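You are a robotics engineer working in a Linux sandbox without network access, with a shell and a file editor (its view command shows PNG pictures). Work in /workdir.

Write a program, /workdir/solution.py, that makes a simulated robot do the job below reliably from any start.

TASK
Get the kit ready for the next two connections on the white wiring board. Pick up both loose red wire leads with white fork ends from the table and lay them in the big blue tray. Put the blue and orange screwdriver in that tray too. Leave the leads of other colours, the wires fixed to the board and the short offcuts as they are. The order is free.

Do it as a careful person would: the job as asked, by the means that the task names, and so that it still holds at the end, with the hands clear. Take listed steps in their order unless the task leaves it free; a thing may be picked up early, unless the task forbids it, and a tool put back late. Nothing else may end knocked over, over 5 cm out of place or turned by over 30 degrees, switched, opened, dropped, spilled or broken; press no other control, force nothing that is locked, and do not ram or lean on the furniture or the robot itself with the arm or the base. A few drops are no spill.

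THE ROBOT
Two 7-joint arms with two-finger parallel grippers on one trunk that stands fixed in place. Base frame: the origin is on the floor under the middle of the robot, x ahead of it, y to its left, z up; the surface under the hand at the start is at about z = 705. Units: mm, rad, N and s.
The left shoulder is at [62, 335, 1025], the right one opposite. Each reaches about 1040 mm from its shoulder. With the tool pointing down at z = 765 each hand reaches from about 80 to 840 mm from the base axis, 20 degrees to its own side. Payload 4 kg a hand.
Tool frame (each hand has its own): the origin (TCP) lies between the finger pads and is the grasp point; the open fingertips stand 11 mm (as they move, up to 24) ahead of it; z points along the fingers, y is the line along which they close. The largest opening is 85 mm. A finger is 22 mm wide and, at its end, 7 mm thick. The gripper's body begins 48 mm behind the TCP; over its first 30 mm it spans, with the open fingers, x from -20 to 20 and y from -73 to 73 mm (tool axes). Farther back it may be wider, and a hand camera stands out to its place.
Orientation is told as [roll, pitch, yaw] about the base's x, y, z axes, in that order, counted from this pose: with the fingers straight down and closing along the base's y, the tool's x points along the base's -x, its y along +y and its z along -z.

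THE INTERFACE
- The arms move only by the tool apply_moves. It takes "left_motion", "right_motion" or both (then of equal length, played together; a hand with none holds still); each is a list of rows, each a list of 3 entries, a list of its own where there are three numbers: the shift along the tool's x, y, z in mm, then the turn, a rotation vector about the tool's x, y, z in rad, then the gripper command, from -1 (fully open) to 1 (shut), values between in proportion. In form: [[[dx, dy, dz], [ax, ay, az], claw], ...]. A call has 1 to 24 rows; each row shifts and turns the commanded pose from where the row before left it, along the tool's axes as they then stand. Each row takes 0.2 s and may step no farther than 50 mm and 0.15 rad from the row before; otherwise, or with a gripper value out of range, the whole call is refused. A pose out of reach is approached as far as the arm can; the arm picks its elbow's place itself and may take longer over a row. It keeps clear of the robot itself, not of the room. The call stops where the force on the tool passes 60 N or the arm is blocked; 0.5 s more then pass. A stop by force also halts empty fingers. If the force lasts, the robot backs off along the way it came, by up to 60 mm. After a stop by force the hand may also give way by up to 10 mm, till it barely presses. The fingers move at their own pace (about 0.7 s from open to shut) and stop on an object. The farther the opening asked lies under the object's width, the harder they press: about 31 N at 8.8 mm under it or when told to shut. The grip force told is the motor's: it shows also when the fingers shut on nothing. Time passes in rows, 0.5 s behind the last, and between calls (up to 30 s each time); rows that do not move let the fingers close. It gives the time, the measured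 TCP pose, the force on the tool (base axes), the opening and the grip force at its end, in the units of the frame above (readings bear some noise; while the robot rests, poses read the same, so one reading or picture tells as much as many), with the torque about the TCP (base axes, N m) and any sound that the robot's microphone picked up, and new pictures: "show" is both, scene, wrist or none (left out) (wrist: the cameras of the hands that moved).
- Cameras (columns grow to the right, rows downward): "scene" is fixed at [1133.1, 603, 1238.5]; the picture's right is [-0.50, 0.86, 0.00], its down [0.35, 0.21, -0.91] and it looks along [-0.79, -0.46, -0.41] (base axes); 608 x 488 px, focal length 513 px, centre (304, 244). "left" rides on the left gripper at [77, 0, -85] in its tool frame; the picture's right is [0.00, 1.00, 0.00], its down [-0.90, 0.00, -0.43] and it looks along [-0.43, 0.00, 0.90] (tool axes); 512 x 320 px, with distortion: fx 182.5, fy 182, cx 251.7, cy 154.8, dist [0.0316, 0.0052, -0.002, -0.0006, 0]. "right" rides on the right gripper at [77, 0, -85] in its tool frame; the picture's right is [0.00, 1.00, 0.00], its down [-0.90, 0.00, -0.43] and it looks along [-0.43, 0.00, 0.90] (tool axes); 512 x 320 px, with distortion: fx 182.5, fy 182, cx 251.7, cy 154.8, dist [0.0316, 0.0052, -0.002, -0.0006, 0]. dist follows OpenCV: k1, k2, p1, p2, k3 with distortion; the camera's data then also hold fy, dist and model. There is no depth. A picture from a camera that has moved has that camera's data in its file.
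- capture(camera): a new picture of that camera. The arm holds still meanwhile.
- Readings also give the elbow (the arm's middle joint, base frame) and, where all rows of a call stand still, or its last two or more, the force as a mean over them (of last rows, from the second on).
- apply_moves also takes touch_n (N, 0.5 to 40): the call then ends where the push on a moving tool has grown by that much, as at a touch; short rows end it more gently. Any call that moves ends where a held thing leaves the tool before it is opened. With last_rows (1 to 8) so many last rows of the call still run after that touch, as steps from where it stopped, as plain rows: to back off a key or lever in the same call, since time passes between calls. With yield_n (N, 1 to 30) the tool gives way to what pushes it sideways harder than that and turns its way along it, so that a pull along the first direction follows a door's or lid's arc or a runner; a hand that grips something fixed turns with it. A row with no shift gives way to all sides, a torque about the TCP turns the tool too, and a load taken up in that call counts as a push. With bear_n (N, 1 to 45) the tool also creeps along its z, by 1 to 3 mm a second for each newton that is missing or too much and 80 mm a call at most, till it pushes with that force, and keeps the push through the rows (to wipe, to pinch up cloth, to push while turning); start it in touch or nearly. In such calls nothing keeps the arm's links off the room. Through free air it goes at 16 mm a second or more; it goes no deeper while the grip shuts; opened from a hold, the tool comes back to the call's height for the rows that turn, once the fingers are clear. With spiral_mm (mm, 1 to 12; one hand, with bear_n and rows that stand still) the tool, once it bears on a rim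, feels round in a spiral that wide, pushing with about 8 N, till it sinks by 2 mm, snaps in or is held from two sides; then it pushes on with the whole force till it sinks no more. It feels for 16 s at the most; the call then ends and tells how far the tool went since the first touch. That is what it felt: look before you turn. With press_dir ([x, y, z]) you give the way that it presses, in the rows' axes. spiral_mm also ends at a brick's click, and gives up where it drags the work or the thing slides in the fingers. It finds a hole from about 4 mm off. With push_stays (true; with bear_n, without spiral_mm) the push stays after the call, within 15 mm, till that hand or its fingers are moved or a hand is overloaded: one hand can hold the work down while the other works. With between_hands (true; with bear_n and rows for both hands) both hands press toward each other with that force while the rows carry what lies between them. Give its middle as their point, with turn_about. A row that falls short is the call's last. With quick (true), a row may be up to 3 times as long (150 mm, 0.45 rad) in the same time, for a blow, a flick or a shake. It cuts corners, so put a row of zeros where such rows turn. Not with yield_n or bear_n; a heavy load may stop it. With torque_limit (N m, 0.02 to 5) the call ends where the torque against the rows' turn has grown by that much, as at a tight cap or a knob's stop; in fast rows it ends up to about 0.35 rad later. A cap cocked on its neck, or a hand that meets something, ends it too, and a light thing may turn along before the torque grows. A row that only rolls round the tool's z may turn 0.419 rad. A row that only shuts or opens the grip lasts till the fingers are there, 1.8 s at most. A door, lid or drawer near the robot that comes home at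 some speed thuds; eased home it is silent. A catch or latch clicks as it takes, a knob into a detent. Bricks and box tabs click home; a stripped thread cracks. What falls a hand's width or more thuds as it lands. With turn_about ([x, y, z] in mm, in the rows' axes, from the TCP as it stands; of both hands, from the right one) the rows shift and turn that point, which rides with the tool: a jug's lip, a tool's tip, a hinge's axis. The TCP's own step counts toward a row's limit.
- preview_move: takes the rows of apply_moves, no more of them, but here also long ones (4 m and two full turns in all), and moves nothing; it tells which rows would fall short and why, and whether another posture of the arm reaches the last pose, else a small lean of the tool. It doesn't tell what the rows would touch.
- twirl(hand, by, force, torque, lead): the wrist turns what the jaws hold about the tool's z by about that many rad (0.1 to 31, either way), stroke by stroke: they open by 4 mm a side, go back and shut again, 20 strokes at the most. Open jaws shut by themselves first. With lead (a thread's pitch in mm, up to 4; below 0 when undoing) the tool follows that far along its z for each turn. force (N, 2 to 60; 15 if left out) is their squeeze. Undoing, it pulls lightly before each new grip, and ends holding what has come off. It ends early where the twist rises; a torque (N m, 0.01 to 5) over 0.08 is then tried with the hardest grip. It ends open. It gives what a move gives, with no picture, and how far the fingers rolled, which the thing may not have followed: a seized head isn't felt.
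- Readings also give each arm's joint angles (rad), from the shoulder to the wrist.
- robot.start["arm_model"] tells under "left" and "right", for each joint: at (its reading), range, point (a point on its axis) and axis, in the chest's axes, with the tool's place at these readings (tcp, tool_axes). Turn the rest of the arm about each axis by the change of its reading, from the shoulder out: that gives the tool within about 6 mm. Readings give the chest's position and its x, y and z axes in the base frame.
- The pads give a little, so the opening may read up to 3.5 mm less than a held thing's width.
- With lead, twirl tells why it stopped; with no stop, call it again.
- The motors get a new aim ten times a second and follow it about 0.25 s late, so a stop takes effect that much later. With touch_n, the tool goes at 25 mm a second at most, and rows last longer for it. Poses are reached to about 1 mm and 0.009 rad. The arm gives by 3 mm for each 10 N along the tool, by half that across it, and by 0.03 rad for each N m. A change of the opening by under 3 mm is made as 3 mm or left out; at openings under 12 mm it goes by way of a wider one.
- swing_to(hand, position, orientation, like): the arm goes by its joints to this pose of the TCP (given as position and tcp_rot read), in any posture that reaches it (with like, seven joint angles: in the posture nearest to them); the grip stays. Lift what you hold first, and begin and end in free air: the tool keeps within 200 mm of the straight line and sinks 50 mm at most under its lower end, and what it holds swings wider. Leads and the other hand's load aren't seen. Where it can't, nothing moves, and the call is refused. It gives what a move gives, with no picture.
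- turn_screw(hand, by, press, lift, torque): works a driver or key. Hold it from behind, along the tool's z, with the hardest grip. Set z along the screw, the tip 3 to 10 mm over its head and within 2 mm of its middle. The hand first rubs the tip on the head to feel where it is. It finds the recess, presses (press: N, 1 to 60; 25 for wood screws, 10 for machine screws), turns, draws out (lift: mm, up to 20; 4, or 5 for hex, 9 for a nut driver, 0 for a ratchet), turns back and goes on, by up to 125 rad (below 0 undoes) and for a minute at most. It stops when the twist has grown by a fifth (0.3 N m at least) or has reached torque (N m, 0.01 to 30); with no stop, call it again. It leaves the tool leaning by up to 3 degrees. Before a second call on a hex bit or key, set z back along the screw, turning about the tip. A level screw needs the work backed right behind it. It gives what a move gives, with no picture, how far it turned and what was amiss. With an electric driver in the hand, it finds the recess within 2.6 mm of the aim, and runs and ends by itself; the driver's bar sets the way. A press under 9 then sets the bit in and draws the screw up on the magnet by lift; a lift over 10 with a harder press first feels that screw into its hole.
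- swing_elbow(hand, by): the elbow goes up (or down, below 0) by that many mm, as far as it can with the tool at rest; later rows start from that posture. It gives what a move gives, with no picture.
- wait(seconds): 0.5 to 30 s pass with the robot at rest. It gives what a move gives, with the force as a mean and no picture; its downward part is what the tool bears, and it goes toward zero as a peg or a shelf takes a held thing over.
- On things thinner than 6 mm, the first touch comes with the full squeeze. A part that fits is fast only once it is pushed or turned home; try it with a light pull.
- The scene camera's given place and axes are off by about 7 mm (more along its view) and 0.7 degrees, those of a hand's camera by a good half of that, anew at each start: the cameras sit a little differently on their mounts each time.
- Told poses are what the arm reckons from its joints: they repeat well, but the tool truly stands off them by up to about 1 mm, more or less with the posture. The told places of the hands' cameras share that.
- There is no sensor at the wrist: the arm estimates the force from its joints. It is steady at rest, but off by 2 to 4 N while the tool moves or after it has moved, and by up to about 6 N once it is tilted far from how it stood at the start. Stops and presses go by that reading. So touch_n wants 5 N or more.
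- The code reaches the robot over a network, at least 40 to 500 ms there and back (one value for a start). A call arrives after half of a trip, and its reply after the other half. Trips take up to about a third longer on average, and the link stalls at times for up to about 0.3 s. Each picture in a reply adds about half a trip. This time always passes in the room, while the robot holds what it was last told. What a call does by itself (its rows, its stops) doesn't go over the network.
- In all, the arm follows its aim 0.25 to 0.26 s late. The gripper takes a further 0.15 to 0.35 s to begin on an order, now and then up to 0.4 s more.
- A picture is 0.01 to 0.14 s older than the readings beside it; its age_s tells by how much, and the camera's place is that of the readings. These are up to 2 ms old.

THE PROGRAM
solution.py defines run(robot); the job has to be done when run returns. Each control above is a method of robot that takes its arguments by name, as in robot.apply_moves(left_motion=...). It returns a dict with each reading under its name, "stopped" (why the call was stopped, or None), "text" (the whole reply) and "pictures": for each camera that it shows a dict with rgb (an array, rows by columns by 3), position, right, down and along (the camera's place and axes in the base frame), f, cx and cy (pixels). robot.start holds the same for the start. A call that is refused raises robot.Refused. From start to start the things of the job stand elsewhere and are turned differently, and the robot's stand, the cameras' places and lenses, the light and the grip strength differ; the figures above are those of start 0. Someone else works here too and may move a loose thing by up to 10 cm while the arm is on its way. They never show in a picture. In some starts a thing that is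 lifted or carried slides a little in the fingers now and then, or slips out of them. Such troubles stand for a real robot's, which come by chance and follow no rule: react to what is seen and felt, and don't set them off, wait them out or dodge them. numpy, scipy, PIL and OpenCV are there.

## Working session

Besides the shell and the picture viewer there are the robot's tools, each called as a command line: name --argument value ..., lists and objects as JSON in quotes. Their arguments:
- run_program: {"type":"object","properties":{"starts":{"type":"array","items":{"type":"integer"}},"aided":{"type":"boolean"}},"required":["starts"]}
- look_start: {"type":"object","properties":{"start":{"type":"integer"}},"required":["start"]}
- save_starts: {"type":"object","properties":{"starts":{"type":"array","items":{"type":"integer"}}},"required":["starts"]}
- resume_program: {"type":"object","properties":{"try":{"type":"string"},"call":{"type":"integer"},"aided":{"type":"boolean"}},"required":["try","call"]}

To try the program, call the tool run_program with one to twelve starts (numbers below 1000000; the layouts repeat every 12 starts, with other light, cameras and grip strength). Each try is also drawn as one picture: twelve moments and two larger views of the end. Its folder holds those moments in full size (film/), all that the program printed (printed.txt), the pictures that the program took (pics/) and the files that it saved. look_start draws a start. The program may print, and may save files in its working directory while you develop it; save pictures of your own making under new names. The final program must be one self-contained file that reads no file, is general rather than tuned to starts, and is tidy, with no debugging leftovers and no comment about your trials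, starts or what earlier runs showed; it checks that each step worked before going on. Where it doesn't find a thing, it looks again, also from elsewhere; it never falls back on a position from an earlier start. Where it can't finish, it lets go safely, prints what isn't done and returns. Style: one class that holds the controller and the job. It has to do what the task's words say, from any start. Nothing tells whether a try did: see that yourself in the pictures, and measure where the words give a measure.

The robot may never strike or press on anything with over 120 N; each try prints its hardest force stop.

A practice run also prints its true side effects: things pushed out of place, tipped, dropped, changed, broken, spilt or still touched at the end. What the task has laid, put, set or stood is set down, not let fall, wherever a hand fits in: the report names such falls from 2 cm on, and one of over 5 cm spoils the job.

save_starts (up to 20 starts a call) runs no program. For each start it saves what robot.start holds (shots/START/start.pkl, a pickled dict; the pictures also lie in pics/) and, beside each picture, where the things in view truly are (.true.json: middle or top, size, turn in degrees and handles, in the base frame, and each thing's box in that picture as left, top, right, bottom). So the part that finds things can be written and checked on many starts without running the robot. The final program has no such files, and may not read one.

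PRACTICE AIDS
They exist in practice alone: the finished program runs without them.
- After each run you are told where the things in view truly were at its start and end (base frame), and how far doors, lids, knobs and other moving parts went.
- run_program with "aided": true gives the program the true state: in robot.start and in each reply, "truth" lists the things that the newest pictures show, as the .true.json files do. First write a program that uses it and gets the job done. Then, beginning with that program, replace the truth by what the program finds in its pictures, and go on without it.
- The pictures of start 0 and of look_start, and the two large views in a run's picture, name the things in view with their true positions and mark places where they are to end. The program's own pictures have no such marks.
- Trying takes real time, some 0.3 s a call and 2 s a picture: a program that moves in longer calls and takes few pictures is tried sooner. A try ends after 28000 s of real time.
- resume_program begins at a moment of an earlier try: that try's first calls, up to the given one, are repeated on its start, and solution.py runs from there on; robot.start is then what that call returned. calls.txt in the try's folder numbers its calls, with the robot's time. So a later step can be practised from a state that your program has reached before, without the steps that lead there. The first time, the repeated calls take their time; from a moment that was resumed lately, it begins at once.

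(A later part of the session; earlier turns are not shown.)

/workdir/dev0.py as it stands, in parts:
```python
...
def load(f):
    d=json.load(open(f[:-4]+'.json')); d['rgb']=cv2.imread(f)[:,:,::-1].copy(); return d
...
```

run_program --starts '[3,4,11,2]' --aided true

```text
start 3: the program ran to its end; ended at 42 s after 35 calls; force stops 0; side effects: none; picture: runs/003_start3/film.png
truly, at the start (base frame, mm): fork lead middle [689.0, 243.0, 709.0], turned 93.0 degrees; lead tray middle [495.0, 0.0, 720.0], turned -86.0 degrees; fork lead middle [355.0, 194.0, 708.0], turned -25.0 degrees; cross-head screwdriver middle [490.0, -312.0, 719.0], turned -50.0 degrees; red wire length middle [369.0, 251.0, 710.0], turned to 0.0 degrees (shut 0.0, open 110.0); red wire length middle [380.0, 221.0, 708.0], turned to -0.0 degrees (shut 0.0, open 110.0); right brass pad middle [601.0, 416.0, 749.0], slid to 0.0 (shut 0.0, open 0.0); left brass pad middle [601.0, 460.0, 749.0], slid to 0.0 (shut 0.0, open 0.0); red wire length middle [323.0, 189.0, 707.0], turned to 0.0 degrees (shut 0.0, open 110.0); test button middle [641.0, 457.0, 752.0], slid to -0.0 (shut 0.0, open 3.0); red wire length middle [679.0, 215.0, 709.0], turned to -0.0 degrees (shut 0.0, open 110.0); tester relay base middle [635.0, 502.0, 760.0], slid to 0.0 (shut 0.0, open 0.0); blue wire length middle [693.0, 234.0, 707.0], turned to 0.2 degrees (shut 0.0, open 110.0); plug-in relay middle [735.0, -83.0, 767.0], turned 90.0 degrees; long clear terminal cover middle [717.0, -206.0, 750.0], turned 90.0 degrees; red wire length middle [715.0, 243.0, 710.0], turned to -0.0 degrees (shut 0.0, open 110.0)
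truly, at the end (base frame, mm): fork lead middle [689.0, 243.0, 709.0], turned 93.0 degrees; lead tray middle [495.0, 0.0, 720.0], turned -86.0 degrees; cross-head screwdriver middle [490.0, -312.0, 719.0], turned -50.0 degrees; left brass pad middle [601.0, 460.0, 749.0], slid to 0.0 (shut 0.0, open 0.0); right brass pad middle [601.0, 416.0, 749.0], slid to 0.0 (shut 0.0, open 0.0); tester relay base middle [635.0, 502.0, 760.0], slid to 0.0 (shut 0.0, open 0.0); test button middle [641.0, 457.0, 752.0], slid to -0.0 (shut 0.0, open 3.0); nine volt battery middle [671.0, 552.0, 773.0], turned 90.0 degrees; relay tester middle [635.0, 490.0, 726.0], turned 90.0 degrees; battery holder middle [671.0, 552.0, 753.0], slid to 0.0 (shut 0.0, open 0.0); pliers middle [757.0, 490.0, 713.0], turned -98.0 degrees; plug-in relay middle [674.0, 648.0, 718.0], turned 99.0 degrees; blue wire length middle [693.0, 234.0, 707.0], turned to 0.2 degrees (shut 0.0, open 110.0); red wire length middle [715.0, 243.0, 710.0], turned to -0.0 degrees (shut 0.0, open 110.0); red wire length middle [679.0, 215.0, 709.0], turned to -0.0 degrees (shut 0.0, open 110.0); yellow wire length middle [738.0, 251.0, 707.0], turned to 0.0 degrees (shut 0.0, open 110.0)
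truly, parts that move: red wire length turns from 0 (shut) to 110 (open) degrees: 0 at the start, 0 to 0 on the way, 0 at the end; red wire length turns from 0 (shut) to 110 (open) degrees: -0 at the start, -0 to -0 on the way, -0 at the end; right brass pad slides from 0 (shut) to 0 (open) mm: 0 at the start, 0 to 0 on the way, 0 at the end; left brass pad slides from 0 (shut) to 0 (open) mm: 0 at the start, 0 to 0 on the way, 0 at the end; red wire length turns from 0 (shut) to 110 (open) degrees: 0 at the start, 0 to 0 on the way, 0 at the end; test button slides from 0 (shut) to 3 (open) mm: -0 at the start, -0 to -0 on the way, -0 at the end; red wire length turns from 0 (shut) to 110 (open) degrees: -0 at the start, -0 to -0 on the way, -0 at the end; tester relay base slides from 0 (shut) to 0 (open) mm: 0 at the start, 0 to 0 on the way, 0 at the end
 ] [-0.004  0.     0.001] [-0.19, 0.201, -0.681, 1.843, 0.141, 1.15, 2.503] None
right survey 6.5 [ 480. -200.  930.] -1.57 err [-0.4  0.  -0.8] [ 0.002  0.001 -0.001] [0.084, 0.452, -0.305, 1.702, 0.154, 1.014, 1.131] None
right survey 9.8 [ 540. -250.  950.] -3.14 err [-0.6 -0.4 -0.1] [ 0.003 -0.    -0.004] [0.284, 0.328, 0.112, 1.843, 0.024, 0.677, -0.202] None
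right survey 12.4 [ 460. -380.  900.] -4.2 err [-0.7  0.  -0.2] [ 0.003 -0.002 -0.006] [0.143, 0.405, 0.368, 1.89, -0.19, 0.878, -0.744] None
right driver 18.7 [ 490. -312.  860.] -0.87 err [-0.5  0.  -1.2] [ 0.003 -0.    -0.003] [-0.3, 0.574, -0.49, 1.827, 0.353, 0.826, 1.899] None
right driver 20.1 [ 490. -312.  790.] -0.87 err [-0.7  0.5 -1.4] [ 0.003 -0.    -0.003] [-0.243, 0.7, -0.414, 1.888, 0.442, 0.642, 1.822] None
right None 21.6 [ 490. -312.  900.] -0.87 err [-0.5  0.1 -1. ] [ 0.003 -0.001 -0.005] [-0.335, 0.513, -0.538, 1.777, 0.316, 0.935, 1.929] None
right None 24.4 [ 330. -560. 1000.] -2.0 err [-1.3  0.3 -0.5] [ 0.     0.    -0.005] [-0.894, 0.171, -0.215, 1.834, 0.038, 1.14, 1.803] None
left survey 25.6 [390. 380. 970.] -0.3 err [0.3 0.  0.1] [0.004 0.001 0.002] [-1.147, 0.728, -1.644, 1.929, 0.749, 1.358, 2.719] None
left survey 28.0 [500. 330. 900.] -1.57 err [-37.1  15.3  23.2] [-0.003  0.005  0.42 ] [-0.689, 1.449, -2.107, 1.812, 1.292, 2.051, 3.065] None
left survey 28.9 [580. 230. 950.] -3.14 err [-117.1  114.8  -26.5] [-0.296  0.18   1.965] [-0.684, 1.442, -2.101, 1.82, 1.297, 2.049, 3.063] None
left survey 29.9 [480. 300. 930.] -4.6 err [-18.2  42.5  -6.5] [ 0.019  0.008 -2.846] [-0.682, 1.44, -2.103, 1.831, 1.295, 2.044, 3.058] None
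left lead 33.4 [689. 243. 850.] -2.72 err [-430.7   94.6   -3.5] [ 0.012  0.007 -2.958] [-1.009, 0.986, -1.773, 2.529, 1.072, 1.213, 1.051] None
left lead 34.9 [689. 243. 780.] -2.72 err [-430.5   94.7   65.2] [ 0.012  0.007 -2.96 ] [-1.025, 0.939, -1.73, 2.529, 1.07, 1.152, 1.093] None
left None 36.3 [689. 243. 870.] -2.72 err [-431.9   94.3   65. ] [ 0.012  0.007 -2.96 ] [-1.21, 0.852, -2.058, 2.346, 0.757, 1.361, 1.307] None
left lead 38.7 [355. 194. 850.] -2.37 err [222.3 252.9  67.6] [ 0.012  0.007 -2.959] [-0.819, 1.114, -1.494, 1.377, 1.117, 1.583, 1.646] None
left lead 40.5 [355. 194. 780.] -2.37 err [223.1 252.1  67.6] [ 0.009  0.006 -2.957] [-0.82, 1.204, -1.426, 1.463, 1.196, 1.473, 1.59] None
left None 41.9 [355. 194. 870.] -2.37 err [222.4 252.4  68.2] [ 0.014  0.007 -2.959] [-0.813, 1.084, -1.504, 1.346, 1.091, 1.613, 1.662] None

start 4: the program ran to its end; ended at 42 s after 34 calls; force stops 0; side effects: none; picture: runs/003_start4/film.png
truly, at the start (base frame, mm): fork lead middle [705.0, 82.0, 709.0], turned -155.0 degrees; lead tray middle [547.0, -121.0, 720.0], turned -77.0 degrees; fork lead middle [395.0, 409.0, 708.0], turned 120.0 degrees; cross-head screwdriver middle [368.0, -437.0, 719.0], turned -86.0 degrees; plug-in relay middle [785.0, -183.0, 767.0], turned 90.0 degrees; right brass pad middle [651.0, 316.0, 749.0], slid to 0.0 (shut 0.0, open 0.0); board wire middle [783.0, -131.0, 770.0], turned 90.0 degrees; long clear terminal cover middle [767.0, -306.0, 750.0], turned 90.0 degrees; blue wire length middle [802.0, -221.0, 767.0], turned to -0.0 degrees (shut 0.0, open 110.0); fifth rear relay base middle [785.0, -210.0, 738.0], slid to -0.0 (shut 0.0, open 0.0); fourth rear relay base middle [785.0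, -240.0, 738.0], slid to -0.0 (shut 0.0, open 0.0); sixth rear relay base middle [785.0, -183.0, 739.0], slid to 0.0 (shut 0.0, open 0.0); board wire middle [806.0, -260.0, 766.0], turned 90.0 degrees; left brass pad middle [651.0, 360.0, 749.0], slid to 0.0 (shut 0.0, open 0.0); seventh rear relay base middle [785.0, -157.0, 738.0], slid to -0.0 (shut 0.0, open 0.0); yellow wire length middle [795.0, -104.0, 767.0], turned to 0.0 degrees (shut 0.0, open 110.0)
truly, at the end (base frame, mm): fork lead middle [705.0, 82.0, 709.0], turned -155.0 degrees; lead tray middle [547.0, -121.0, 720.0], turned -77.0 degrees; fork lead middle [395.0, 409.0, 708.0], turned 120.0 degrees; cross-head screwdriver middle [368.0, -437.0, 719.0], turned -86.0 degrees; right brass pad middle [651.0, 316.0, 749.0], slid to 0.0 (shut 0.0, open 0.0); left brass pad middle [651.0, 360.0, 749.0], slid to 0.0 (shut 0.0, open 0.0); test button middle [691.0, 357.0, 752.0], slid to -0.0 (shut 0.0, open 3.0); tester relay base middle [685.0, 402.0, 760.0], slid to 0.0 (shut 0.0, open 0.0); relay tester middle [685.0, 390.0, 726.0], turned 90.0 degrees; tester dial middle [651.0, 454.0, 757.0], turned to 0.0 degrees (shut 0.0, open 80.0); red wire length middle [712.0, 136.0, 712.0], turned to -0.0 degrees (shut 0.0, open 110.0); nine volt battery middle [721.0, 452.0, 773.0], turned 90.0 degrees; red wire length middle [695.0, 105.0, 710.0], turned to 0.0 degrees (shut 0.0, open 110.0); blue wire length middle [743.0, 134.0, 707.0], turned to 0.8 degrees (shut 0.0, open 110.0); red wire length middle [424.0, 395.0, 707.0], turned to 0.0 degrees (shut 0.0, open 110.0); red wire length middle [734.0, 83.0, 709.0], turned to 0.0 degrees (shut 0.0, open 110.0)
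truly, parts that move: right brass pad slides from 0 (shut) to 0 (open) mm: 0 at the start, 0 to 0 on the way, 0 at the end; blue wire length turns from 0 (shut) to 110 (open) degrees: -0 at the start, -0 to 0.8 on the way, 0.8 at the end; fifth rear relay base slides from 0 (shut) to 0 (open) mm: -0 at the start, -0 to -0 on the way, -0 at the end; fourth rear relay base slides from 0 (shut) to 0 (open) mm: -0 at the start, -0 to -0 on the way, -0 at the end; sixth rear relay base slides from 0 (shut) to 0 (open) mm: 0 at the start, 0 to 0 on the way, 0 at the end; left brass pad slides from 0 (shut) to 0 (open) mm: 0 at the start, 0 to 0 on the way, 0 at the end; seventh rear relay base slides from 0 (shut) to 0 (open) mm: -0 at the start, -0 to -0 on the way, -0 at the end; yellow wire length turns from 0 (shut) to 110 (open) degrees: 0 at the start, 0 to 0 on the way, 0 at the end
] [-0.36, 0.241, -0.899, 1.841, 0.202, 1.155, 2.435] None
right survey 7.0 [ 480. -200.  930.] -1.57 err [ 0.4  0.4 -0.9] [ 0.     0.002 -0.004] [-0.009, 0.473, -0.443, 1.695, 0.23, 1.026, 1.054] None
right survey 10.4 [ 540. -250.  950.] -3.14 err [-0.6  0.5 -0.3] [ 0.004 -0.003 -0.002] [0.192, 0.328, -0.01, 1.843, 0.098, 0.672, -0.269] None
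right survey 13.1 [ 460. -380.  900.] -4.2 err [-0.2  0.6 -0.2] [ 0.002  0.001 -0.006] [0.058, 0.401, 0.25, 1.881, -0.127, 0.876, -0.81] None
right driver 18.1 [ 368. -437.  860.] -1.5 err [-0.7  0.9  0.1] [ 0.     0.    -0.003] [-0.658, 0.37, -0.407, 2.159, 0.236, 0.654, 1.726] None
right driver 19.6 [ 368. -437.  790.] -1.5 err [-1.3  0.2 -0.7] [ 0.002  0.    -0.005] [-0.553, 0.541, -0.284, 2.236, 0.37, 0.408, 1.602] None
right None 21.2 [ 368. -437.  900.] -1.5 err [-1.   0.4  0.4] [ 0.    -0.002 -0.003] [-0.719, 0.284, -0.466, 2.1, 0.178, 0.794, 1.782] None
right None 22.9 [ 330. -560. 1000.] -2.0 err [-1.1  0.   0.8] [ 0.003  0.001 -0.002] [-0.962, 0.178, -0.293, 1.826, 0.054, 1.148, 1.791] None
left survey 24.1 [390. 380. 970.] -0.3 err [-1.  -1.   0.2] [ 0.003  0.001 -0.   ] [-1.14, 0.766, -1.682, 1.932, 0.778, 1.389, 2.677] None
left survey 26.5 [500. 330. 900.] -1.57 err [-37.1  15.2  22.1] [0.    0.    0.423] [-0.686, 1.452, -2.11, 1.817, 1.297, 2.054, 3.056] None
left survey 27.6 [580. 230. 950.] -3.14 err [-117.1  113.4  -27.7] [-0.297  0.19   1.968] [-0.682, 1.449, -2.105, 1.819, 1.297, 2.053, 3.06] None
left survey 28.6 [480. 300. 930.] -4.6 err [-18.6  41.9  -7.1] [ 0.013  0.003 -2.852] [-0.681, 1.447, -2.11, 1.829, 1.295, 2.049, 3.061] None
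left lead 32.0 [705.  82. 850.] -3.91 err [-515.6  402.1   -8.1] [ 0.014  0.006 -2.865] [-1.756, 1.211, -1.922, 2.532, 1.094, 1.464, 2.817] None
left lead 33.5 [705.  82. 780.] -3.91 err [-515.   402.1   60.2] [ 1.400e-02  2.000e-03 -2.865e+00] [-1.77, 1.189, -1.894, 2.532, 1.103, 1.428, 2.84] None
left None 35.0 [705.  82. 870.] -3.91 err [-516.   401.6   60.2] [ 0.018  0.003 -2.866] [-1.806, 1.136, -2.218, 2.354, 0.822, 1.655, 2.901] None
left lead 38.3 [395. 409. 850.] -2.98 err [ 181.6 -154.4   64.2] [ 0.011 -0.003 -2.862] [-0.438, 0.958, -1.244, 1.417, 0.911, 1.395, 1.888] None
left lead 40.2 [395. 409. 780.] -2.98 err [ 182.3 -154.3   63.9] [ 0.015 -0.003 -2.862] [-0.428, 1.037, -1.166, 1.503, 0.986, 1.255, 1.834] None
left None 41.7 [395. 409. 870.] -2.98 err [ 181.5 -154.5   64.6] [ 0.015 -0.003 -2.861] [-0.44, 0.93, -1.258, 1.386, 0.885, 1.429, 1.909] None

start 11: the program ran to its end; ended at 46 s after 34 calls; force stops 0; side effects: none; picture: runs/003_start11/film.png
truly, at the start (base frame, mm): fork lead middle [750.0, 94.0, 709.0], turned -123.0 degrees; lead tray middle [529.0, -77.0, 720.0], turned 155.0 degrees; fork lead middle [318.0, 214.0, 710.0], turned -49.0 degrees; cross-head screwdriver middle [375.0, -382.0, 719.0], turned 105.0 degrees; plug-in relay middle [785.0, -371.0, 767.0], turned 90.0 degrees; plug-in relay middle [785.0, -418.0, 767.0], turned 90.0 degrees; long clear terminal cover middle [767.0, -305.0, 750.0], turned 90.0 degrees; right brass pad middle [651.0, 316.0, 749.0], slid to 0.0 (shut 0.0, open 0.0); third rear relay base middle [785.0, -371.0, 739.0], slid to -0.0 (shut 0.0, open 0.0); second rear relay base middle [785.0, -394.0, 739.0], slid to -0.0 (shut 0.0, open 0.0); first rear relay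 base middle [785.0, -418.0, 739.0], slid to -0.0 (shut 0.0, open 0.0); board wire middle [809.0, -315.0, 757.0], turned 90.0 degrees; board wire middle [806.0, -259.0, 766.0], turned 90.0 degrees; board wire middle [817.0, -308.0, 760.0], turned 90.0 degrees; left brass pad middle [651.0, 360.0, 749.0], slid to 0.0 (shut 0.0, open 0.0); red wire length middle [352.0, 229.0, 709.0], turned to -0.0 degrees (shut 0.0, open 110.0)
truly, at the end (base frame, mm): fork lead middle [750.0, 94.0, 709.0], turned -123.0 degrees; lead tray middle [529.0, -77.0, 720.0], turned 155.0 degrees; fork lead middle [318.0, 214.0, 710.0], turned -49.0 degrees; cross-head screwdriver middle [375.0, -382.0, 719.0], turned 105.0 degrees; right brass pad middle [651.0, 316.0, 749.0], slid to 0.0 (shut 0.0, open 0.0); left brass pad middle [651.0, 360.0, 749.0], slid to 0.0 (shut 0.0, open 0.0); test button middle [691.0, 357.0, 752.0], slid to -0.0 (shut 0.0, open 3.0); tester relay base middle [685.0, 402.0, 760.0], slid to 0.0 (shut 0.0, open 0.0); nine volt battery middle [721.0, 452.0, 773.0], turned 90.0 degrees; tester dial middle [651.0, 454.0, 757.0], turned to 0.0 degrees (shut 0.0, open 80.0); relay tester middle [685.0, 390.0, 726.0], turned 90.0 degrees; battery holder middle [721.0, 452.0, 753.0], slid to 0.0 (shut 0.0, open 0.0); pliers middle [807.0, 390.0, 713.0], turned -98.0 degrees; red wire length middle [727.0, 143.0, 711.0], turned to -0.0 degrees (shut 0.0, open 110.0); blue wire length middle [743.0, 135.0, 707.0], turned to 0.3 degrees (shut 0.0, open 110.0); yellow wire length middle [787.0, 151.0, 707.0], turned to 0.0 degrees (shut 0.0, open 110.0)
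truly, parts that move: right brass pad slides from 0 (shut) to 0 (open) mm: 0 at the start, 0 to 0 on the way, 0 at the end; third rear relay base slides from 0 (shut) to 0 (open) mm: -0 at the start, -0 to -0 on the way, -0 at the end; second rear relay base slides from 0 (shut) to 0 (open) mm: -0 at the start, -0 to -0 on the way, -0 at the end; first rear relay base slides from 0 (shut) to 0 (open) mm: -0 at the start, -0 to -0 on the way, -0 at the end; left brass pad slides from 0 (shut) to 0 (open) mm: 0 at the start, 0 to 0 on the way, 0 at the end; red wire length turns from 0 (shut) to 110 (open) degrees: -0 at the start, -0 to -0 on the way, -0 at the end; tester dial turns from 0 (shut) to 80 (open) degrees: 0 at the start, 0 to 0 on the way, 0 at the end; blue wire length turns from 0 (shut) to 110 (open) degrees: 0 at the start, 0 to 0.3 on the way, 0.3 at the end
30.] -1.57 err [-49.   -1.2  33.1] [ 0.001 -0.003  0.717] [1.091, 1.299, 2.175, 1.829, -1.107, 2.049, -3.058] None
right survey 8.9 [ 540. -250.  950.] -3.14 err [-109.9   48.2   13.5] [-0.345  0.155  2.255] [1.093, 1.297, 2.176, 1.833, -1.105, 2.047, -3.065] None
right survey 10.4 [ 460. -380.  900.] -4.2 err [-28.7 176.9  63.1] [ 0.017  0.009 -2.947] [1.089, 1.295, 2.176, 1.838, -1.108, 2.044, -3.06] None
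right driver 16.2 [ 375. -382.  860.] -1.31 err [139.2 197.7  64. ] [ 1.400e-02  2.000e-03 -2.949e+00] [1.045, 0.862, 1.388, 1.628, -0.867, 1.386, -0.667] None
right driver 18.2 [ 375. -382.  790.] -1.31 err [139.9 197.7  64.1] [ 1.400e-02  2.000e-03 -2.951e+00] [1.016, 0.956, 1.302, 1.717, -0.977, 1.262, -0.595] None
right None 20.3 [ 375. -382.  900.] -1.31 err [139.2 197.5  64.2] [ 0.016 -0.    -2.951] [1.054, 0.813, 1.426, 1.56, -0.813, 1.464, -0.709] None
right None 22.6 [ 330. -560. 1000.] -2.0 err [193.4 558.1  65.2] [ 1.10e-02  1.00e-03 -2.95e+00] [1.098, 0.929, 1.541, 0.922, -1.023, 1.915, -1.895] None
left survey 24.1 [390. 380. 970.] -0.3 err [-0.5 -0.4  0.2] [ 0.003 -0.003  0.001] [-1.159, 0.681, -1.606, 1.934, 0.712, 1.312, 2.766] None
left survey 27.0 [500. 330. 900.] -1.57 err [-37.6  15.4  22.8] [-0.002  0.002  0.418] [-0.689, 1.449, -2.107, 1.817, 1.293, 2.051, 3.063] None
left survey 28.5 [580. 230. 950.] -3.14 err [-117.   114.2  -26.8] [-0.301  0.189  1.97 ] [-0.688, 1.445, -2.105, 1.819, 1.295, 2.047, 3.061] None
left survey 30.1 [480. 300. 930.] -4.6 err [-18.   42.4  -6.9] [ 0.015  0.007 -2.849] [-0.682, 1.442, -2.103, 1.827, 1.295, 2.046, 3.061] None
left lead 33.8 [750.  94. 850.] -3.35 err [-533.8  340.9    9.3] [ 0.012  0.005 -3.127] [-1.564, 1.049, -1.915, 2.532, 1.009, 1.325, 2.346] None
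left lead 36.0 [750.  94. 780.] -3.35 err [-532.6  341.4   78. ] [ 0.013  0.009 -3.129] [-1.606, 0.949, -1.831, 2.531, 1.009, 1.206, 2.433] None
left None 38.0 [750.  94. 870.] -3.35 err [-533.5  341.3   78.7] [ 1.100e-02  1.000e-03 -3.129e+00] [-1.775, 0.881, -2.145, 2.334, 0.719, 1.429, 2.628] None
left lead 41.0 [318. 214. 850.] -2.79 err [332.  106.6  80.5] [ 1.500e-02 -1.000e-03 -3.128e+00] [-0.424, 1.011, -1.159, 1.094, 0.895, 1.504, 2.248] None
left lead 43.5 [318. 214. 780.] -2.79 err [332.1 106.9  81.1] [ 7.000e-03  3.000e-03 -3.128e+00] [-0.433, 1.084, -1.105, 1.192, 0.939, 1.37, 2.203] None
left None 45.4 [318. 214. 870.] -2.79 err [330.9 106.8  81.7] [ 0.008 -0.    -3.128] [-0.412, 0.988, -1.164, 1.052, 0.878, 1.552, 2.269] None

start 2: the program ran to its end; ended at 39 s after 34 calls; force stops 0; side effects: none; picture: runs/003_start2/film.png
truly, at the start (base frame, mm): fork lead middle [568.0, 54.0, 709.0], turned 70.0 degrees; lead tray middle [413.0, -258.0, 720.0], turned 176.0 degrees; fork lead middle [477.0, 400.0, 708.0], turned 143.0 degrees; cross-head screwdriver middle [438.0, -422.0, 719.0], turned -180.0 degrees; red wire length middle [548.0, 33.0, 709.0], turned to 0.1 degrees (shut 0.0, open 110.0); red wire length middle [592.0, 45.0, 710.0], turned to 0.0 degrees (shut 0.0, open 110.0); red wire length middle [452.0, 347.0, 710.0], turned to 0.0 degrees (shut 0.0, open 110.0); plug-in relay middle [735.0, -271.0, 767.0], turned 90.0 degrees; plug-in relay middle [735.0, -318.0, 767.0], turned 90.0 degrees; right brass pad middle [601.0, 416.0, 749.0], slid to 0.0 (shut 0.0, open 0.0); blue wire length middle [693.0, 235.0, 707.0], turned to 0.0 degrees (shut 0.0, open 110.0); long clear terminal cover middle [717.0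, -205.0, 750.0], turned 90.0 degrees; red wire length middle [602.0, 12.0, 711.0], turned to 0.0 degrees (shut 0.0, open 110.0); black wire length middle [704.0, 172.0, 707.0], turned to 0.0 degrees (shut 0.0, open 110.0); red wire length middle [447.0, 379.0, 708.0], turned to -0.0 degrees (shut 0.0, open 110.0); red wire length middle [510.0, 399.0, 707.0], turned to 0.0 degrees (shut 0.0, open 110.0)
truly, at the end (base frame, mm): fork lead middle [568.0, 54.0, 709.0], turned 70.0 degrees; lead tray middle [413.0, -258.0, 720.0], turned 176.0 degrees; fork lead middle [477.0, 400.0, 708.0], turned 143.0 degrees; cross-head screwdriver middle [438.0, -422.0, 719.0], turned -180.0 degrees; red wire length middle [452.0, 347.0, 710.0], turned to 0.0 degrees (shut 0.0, open 110.0); red wire length middle [447.0, 379.0, 708.0], turned to -0.0 degrees (shut 0.0, open 110.0); red wire length middle [510.0, 399.0, 707.0], turned to 0.0 degrees (shut 0.0, open 110.0); right brass pad middle [601.0, 416.0, 749.0], slid to 0.0 (shut 0.0, open 0.0); blue wire length middle [693.0, 235.0, 707.0], turned to 0.0 degrees (shut 0.0, open 110.0); left brass pad middle [601.0, 460.0, 749.0], slid to 0.0 (shut 0.0, open 0.0); red wire length middle [548.0, 33.0, 709.0], turned to 0.1 degrees (shut 0.0, open 110.0); black wire length middle [704.0, 172.0, 707.0], turned to 0.0 degrees (shut 0.0, open 110.0); blue wire length middle [717.0, 210.0, 707.0], turned to 0.0 degrees (shut 0.0, open 110.0); yellow wire length middle [737.0, 251.0, 707.0], turned to 0.0 degrees (shut 0.0, open 110.0); black wire length middle [731.0, 149.0, 709.0], turned to 0.0 degrees (shut 0.0, open 110.0); black wire length middle [732.0, 155.0, 707.0], turned to 0.0 degrees (shut 0.0, open 110.0)
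truly, parts that move: red wire length turns from 0 (shut) to 110 (open) degrees: 0.1 at the start, 0.1 to 0.1 on the way, 0.1 at the end; red wire length turns from 0 (shut) to 110 (open) degrees: 0 at the start, 0 to 0 on the way, 0 at the end; red wire length turns from 0 (shut) to 110 (open) degrees: 0 at the start, 0 to 0 on the way, 0 at the end; right brass pad slides from 0 (shut) to 0 (open) mm: 0 at the start, 0 to 0 on the way, 0 at the end; blue wire length turns from 0 (shut) to 110 (open) degrees: 0 at the start, 0 to 0 on the way, 0 at the end; red wire length turns from 0 (shut) to 110 (open) degrees: 0 at the start, 0 to 0 on the way, 0 at the end; black wire length turns from 0 (shut) to 110 (open) degrees: 0 at the start, 0 to 0 on the way, 0 at the end; red wire length turns from 0 (shut) to 110 (open) degrees: -0 at the start, -0 to -0 on the way, -0 at the end
ht survey 7.1 [ 480. -200.  930.] -1.57 err [-0.8 -0.1 -0.5] [ 0.001 -0.    -0.003] [-0.23, 0.557, -0.801, 1.693, 0.443, 1.08, 0.86] None
right survey 10.4 [ 540. -250.  950.] -3.14 err [-0.3 -0.2  0.1] [-0.003 -0.002 -0.003] [-0.059, 0.356, -0.347, 1.831, 0.305, 0.702, -0.457] None
right survey 13.0 [ 460. -380.  900.] -4.2 err [-0.4  0.1 -0.1] [ 0.004 -0.    -0.003] [-0.211, 0.403, -0.11, 1.873, 0.052, 0.869, -0.984] None
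right driver 15.6 [ 438. -422.  860.] -3.14 err [-0.7  0.2  0. ] [ 0.    -0.002  0.   ] [-0.494, 0.471, -0.342, 1.967, 0.229, 0.738, 0.016] None
right driver 17.0 [ 438. -422.  790.] -3.14 err [-0.5  0.6  0.1] [-0.    -0.002 -0.002] [-0.431, 0.614, -0.264, 2.033, 0.3, 0.529, -0.049] None
right None 18.5 [ 438. -422.  900.] -3.14 err [-1.3  0.3 -0.1] [-0.    -0.002 -0.002] [-0.534, 0.401, -0.387, 1.915, 0.197, 0.859, 0.042] None
right None 21.1 [ 330. -560. 1000.] -2.0 err [-1.1  0.3 -0.1] [ 0.001 -0.003 -0.003] [-1.187, 0.202, -0.565, 1.824, 0.117, 1.147, 1.721] None
left survey 22.4 [390. 380. 970.] -0.3 err [-0.8 -0.7  0.2] [ 0.002 -0.001  0.002] [-1.157, 0.681, -1.602, 1.932, 0.709, 1.312, 2.768] None
left survey 24.7 [500. 330. 900.] -1.57 err [-36.9  15.6  22.2] [-0.001  0.005  0.427] [-0.688, 1.45, -2.105, 1.812, 1.293, 2.051, 3.058] None
left survey 25.7 [580. 230. 950.] -3.14 err [-117.1  114.6  -27.3] [-0.295  0.196  1.971] [-0.686, 1.447, -2.103, 1.813, 1.293, 2.051, 3.063] None
left survey 26.6 [480. 300. 930.] -4.6 err [-18.4  42.6  -7.2] [ 0.01   0.003 -2.849] [-0.684, 1.445, -2.105, 1.827, 1.295, 2.046, 3.065] None
left lead 29.8 [568.  54. 850.] -3.12 err [-261.7  497.9   -8.9] [ 1.300e-02 -2.000e-03 -2.845e+00] [-1.555, 1.354, -1.81, 2.154, 1.264, 1.639, 2.192] None
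left lead 31.7 [568.  54. 780.] -3.12 err [-260.4  498.1   -8.7] [ 8.000e-03 -2.000e-03 -2.847e+00] [-1.539, 1.484, -1.663, 2.208, 1.45, 1.588, 2.155] None
left None 33.1 [568.  54. 870.] -3.12 err [-261.8  498.6   -8.4] [ 1.300e-02  2.000e-03 -2.847e+00] [-1.56, 1.318, -1.847, 2.128, 1.215, 1.656, 2.21] None
left lead 35.7 [477. 400. 850.] -2.58 err [  17.2 -152.4   -7.3] [ 0.014 -0.005 -2.845] [-0.548, 1.166, -1.494, 1.799, 1.199, 1.407, 1.079] None
left lead 37.7 [477. 400. 780.] -2.58 err [  17.3 -152.1   -7.4] [ 1.200e-02  1.000e-03 -2.845e+00] [-0.524, 1.272, -1.386, 1.847, 1.335, 1.318, 1.021] None
left None 39.1 [477. 400. 870.] -2.58 err [  16.3 -152.8   -7.3] [ 1.200e-02  1.000e-03 -2.845e+00] [-0.55, 1.138, -1.522, 1.778, 1.162, 1.438, 1.096] None
```

```bash
cd /workdir; head -1 runs/003_start3/printed.txt | cut -c1-900; python3 -c "
import pickle,numpy as np
for t in range(12):
    d=pickle.load(open(f'shots/{t}/start.pkl','rb'))
    print(t,*[(np.round(d[h+'_joint angles'],1).tolist(),round(d['arm_model'][h]['axis'][6][2]),round(d[h+'_elbow'][2])) for h in ('left','right')])
"
```

```text
{'stopped': None, 'text': 'left hand would fall short: row 1 (row 1: joint 4, 7 at its end (1 is at the shoulder); short by 230.0 mm and 0.0 rad; no clear posture reaches the last pose from here)', 'left hand would fall short': 'row 1 (row 1: joint 4, 7 at its end (1 is at the shoulder); short by 230.0 mm and 0.0 rad; no clear posture reaches the last pose from here)', 'truth': [{'name': 'fork lead', 'centre': [689.0, 243.0, 709.0], 'size': [24.0, 24.0, 12.0], 'yaw': 93.0, 'tilt': 11, 'foot_top_z': [701.0, 717.0]}, {'name': 'lead tray', 'centre': [495.0, 0.0, 720.0], 'size': [280.0, 190.0, 30.0], 'yaw': -86.0, 'tilt': 0, 'foot_top_z': [705.0, 735.0]}, {'name': 'fork lead',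 'centre': [355.0, 194.0, 708.0], 'size': [27.0, 34.0, 7.0], 'yaw': -25.0, 'tilt': 9, 'foot_top_z': [701.0, 714.0]}, {'name': 'cross-head screwdriver', 'centre': [490.0, -312.0, 719.0], 'size': [175.0, 29.0, 29.0], 'yaw
0 ([0.3, 0.4, 0.6, 1.5, -0.2, 1.3, -2.8], -1, 1415) ([0.0, 0.6, -0.6, 1.4, 0.4, 1.3, 2.4], 1, 1370)
1 ([-0.4, 0.7, -0.8, 1.4, 0.5, 1.3, 2.7], -1, 1351) ([-0.1, 0.3, -0.7, 1.5, 0.2, 1.4, 2.5], 1, 1422)
2 ([-0.1, 0.5, -0.7, 1.3, 0.3, 1.4, 2.6], -1, 1400) ([-0.7, 0.6, -1.4, 1.5, 0.6, 1.5, 2.4], 1, 1367)
3 ([-0.5, 0.4, -1.0, 1.5, 0.4, 1.4, 2.6], -1, 1409) ([-0.0, 0.3, -0.7, 1.5, 0.2, 1.4, 2.5], 1, 1423)
4 ([-0.3, 0.6, -1.1, 1.3, 0.6, 1.5, 2.4], -1, 1369) ([-0.3, 0.5, -0.8, 1.6, 0.4, 1.2, 2.5], 1, 1390)
5 ([0.5, 0.6, 1.2, 1.5, -0.6, 1.4, -2.4], -1, 1370) ([0.4, 0.5, -0.3, 1.4, 0.2, 1.2, 2.4], 1, 1390)
6 ([-0.5, 0.6, -1.0, 1.6, 0.5, 1.2, 2.6], -1, 1372) ([0.0, 0.4, -0.6, 1.5, 0.2, 1.4, 2.4], 1, 1419)
7 ([-0.8, 0.8, -1.5, 1.5, 0.8, 1.6, 2.5], -1, 1327) ([-0.0, 0.6, -0.7, 1.4, 0.4, 1.2, 2.4], 1, 1365)
8 ([0.5, 0.5, 0.8, 1.5, -0.4, 1.3, -2.8], -1, 1385) ([-0.1, 0.6, -0.8, 1.5, 0.4, 1.2, 2.5], 1, 1375)
9 ([0.6, 0.5, 1.2, 1.4, -0.5, 1.5, -2.6], -1, 1391) ([0.4, 0.5, -0.3, 1.5, 0.2, 1.1, 2.4], 1, 1392)
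10 ([0.0, 0.4, -0.7, 1.5, 0.3, 1.4, 2.4], -1, 1416) ([-0.5, 0.7, -1.0, 1.5, 0.6, 1.3, 2.6], 1, 1360)
11 ([-0.2, 0.5, -0.8, 1.4, 0.4, 1.3, 2.5], -1, 1393) ([0.6, 0.7, 1.2, 1.4, -0.7, 1.4, -2.5], 1, 1333)
```

```bash
cd /workdir; cat > solution.py <<'EOF'
import numpy as np, pickle
from scipy.spatial.transform import Rotation as Rot
DOWN=np.diag([-1.,1.,-1.])
LOG=open('log.txt','w')
class J:
    def __init__(s,robot):
        s.r=robot; s.st=robot.start; s.claw={'left':-1,'right':-1}; s.log=[]
        s.aim={h:(np.array(s.st[h+'_position']),0.,0.) for h in s.claw}; s.truth={}
        m=s.st['arm_model']
        s.off={h:-np.pi*np.sign(m[h]['axis'][6][2]*m[h]['at'][6]) for h in s.claw}
        s.sh={h:np.array(m[h]['point'][1][:2]) for h in s.claw}
    def neutral(s,h,p):
        d=np.array(p[:2])-s.sh[h]; return np.arctan2(d[1],d[0])+s.off[h]
    def near(s,h,p,a):
        n=s.neutral(h,p); return n+(a-n+np.pi/2)%np.pi-np.pi/2
    def go(s,h,p,yaw,tilt=0,step=45,tag=None):
        p0,y0,t0=s.aim[h]; p=np.array(p,float)
        n=int(max(1,np.ceil(np.linalg.norm(p-p0)/step),np.ceil(np.hypot(yaw-y0,tilt-t0)/0.14)))
        f=lambda y,t:Rot.from_euler('yz',[t,y]).as_matrix()@DOWN
        rows=[];pp,RR=p0,f(y0,t0)
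        for i in list(range(1,n+1))+[n]:
            t=i/n
            R=f(y0+t*(yaw-y0),t0+t*(tilt-t0)); q=p0+t*(p-p0)
            rows.append([(RR.T@(q-pp)).tolist(),Rot.from_matrix(RR.T@R).as_rotvec().tolist(),s.claw[h]])
            pp,RR=q,R
        s.aim[h]=(p,yaw,tilt)
        for i in range(0,len(rows),24):
            s.st=s.r.apply_moves(**{h+'_motion':rows[i:i+24]})
        st=s.st
        Rm=Rot.from_euler('xyz',st[h+'_tcp_rot']).as_matrix()@DOWN
        print(h,tag,st['time_s'],p.round(),round(yaw,2),'err',np.round(st[h+'_position']-p,1),Rot.from_matrix(Rm@RR.T).as_rotvec().round(3),np.round(st[h+'_joint angles'],1),st[h+'_elbow'][2],st['stopped'],file=LOG,flush=True)
        if np.linalg.norm(st[h+'_position']-p)>4: print('short',h,p,np.round(st[h+'_position']-p))
        if tag:
            c=s.r.capture(camera=h); s.log.append((h,tag,c['pictures'][h],{k:v for k,v in st.items() if k.startswith(h)}))
            for t in c['truth']: s.truth[(t['name'],tuple(t.get('size',())))]=t
def run(robot):
    j=J(robot)
    j.go('left',[400,520,1000],j.neutral('left',[400,520])-0.5*j.off['left'])
    for h,sd in (('right',-1),('left',1)):
        k=-np.sign(j.off[h])
        for x,y,z,tw,tilt in ((470,280,930,1.6,0),(400,250,1000,0.2,0),(560,230,970,0,0.25),(480,280,890,-1.6,0)):
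            p=[x,y*sd,z]
            j.go(h,p,j.neutral(h,p)+k*tw,tilt,tag='survey')
        if h=='right':
            t=j.truth[('cross-head screwdriver',(175.,29.,29.))]
            yaw=j.near(h,t['centre'],np.radians(t['yaw']))
            j.go(h,t['centre'][:2]+[860],yaw,0,tag='driver')
            j.go(h,t['centre'][:2]+[790],yaw,0,tag='driver')
            j.go(h,t['centre'][:2]+[900],yaw,0)
            j.go(h,[350,-560,1000],j.neutral(h,[350,-560]))
    for k in (('fork lead',(24.,24.,12.)),('fork lead',(27.,34.,7.))):
        t=j.truth[k]
        yaw=j.near(h,t['centre'],np.radians(t['yaw']+(-69 if k[1][0]==24 else 69)))
        j.go(h,t['centre'][:2]+[850],yaw,0,tag='lead')
        j.claw[h]=0.41
        j.go(h,t['centre'][:2]+[780],yaw,0,tag='lead')
        j.go(h,t['centre'][:2]+[870],yaw,0)
        j.claw[h]=-1
    pickle.dump((j.log,j.truth),open('log.pkl','wb'))
EOF
```

```text
(no output)
```

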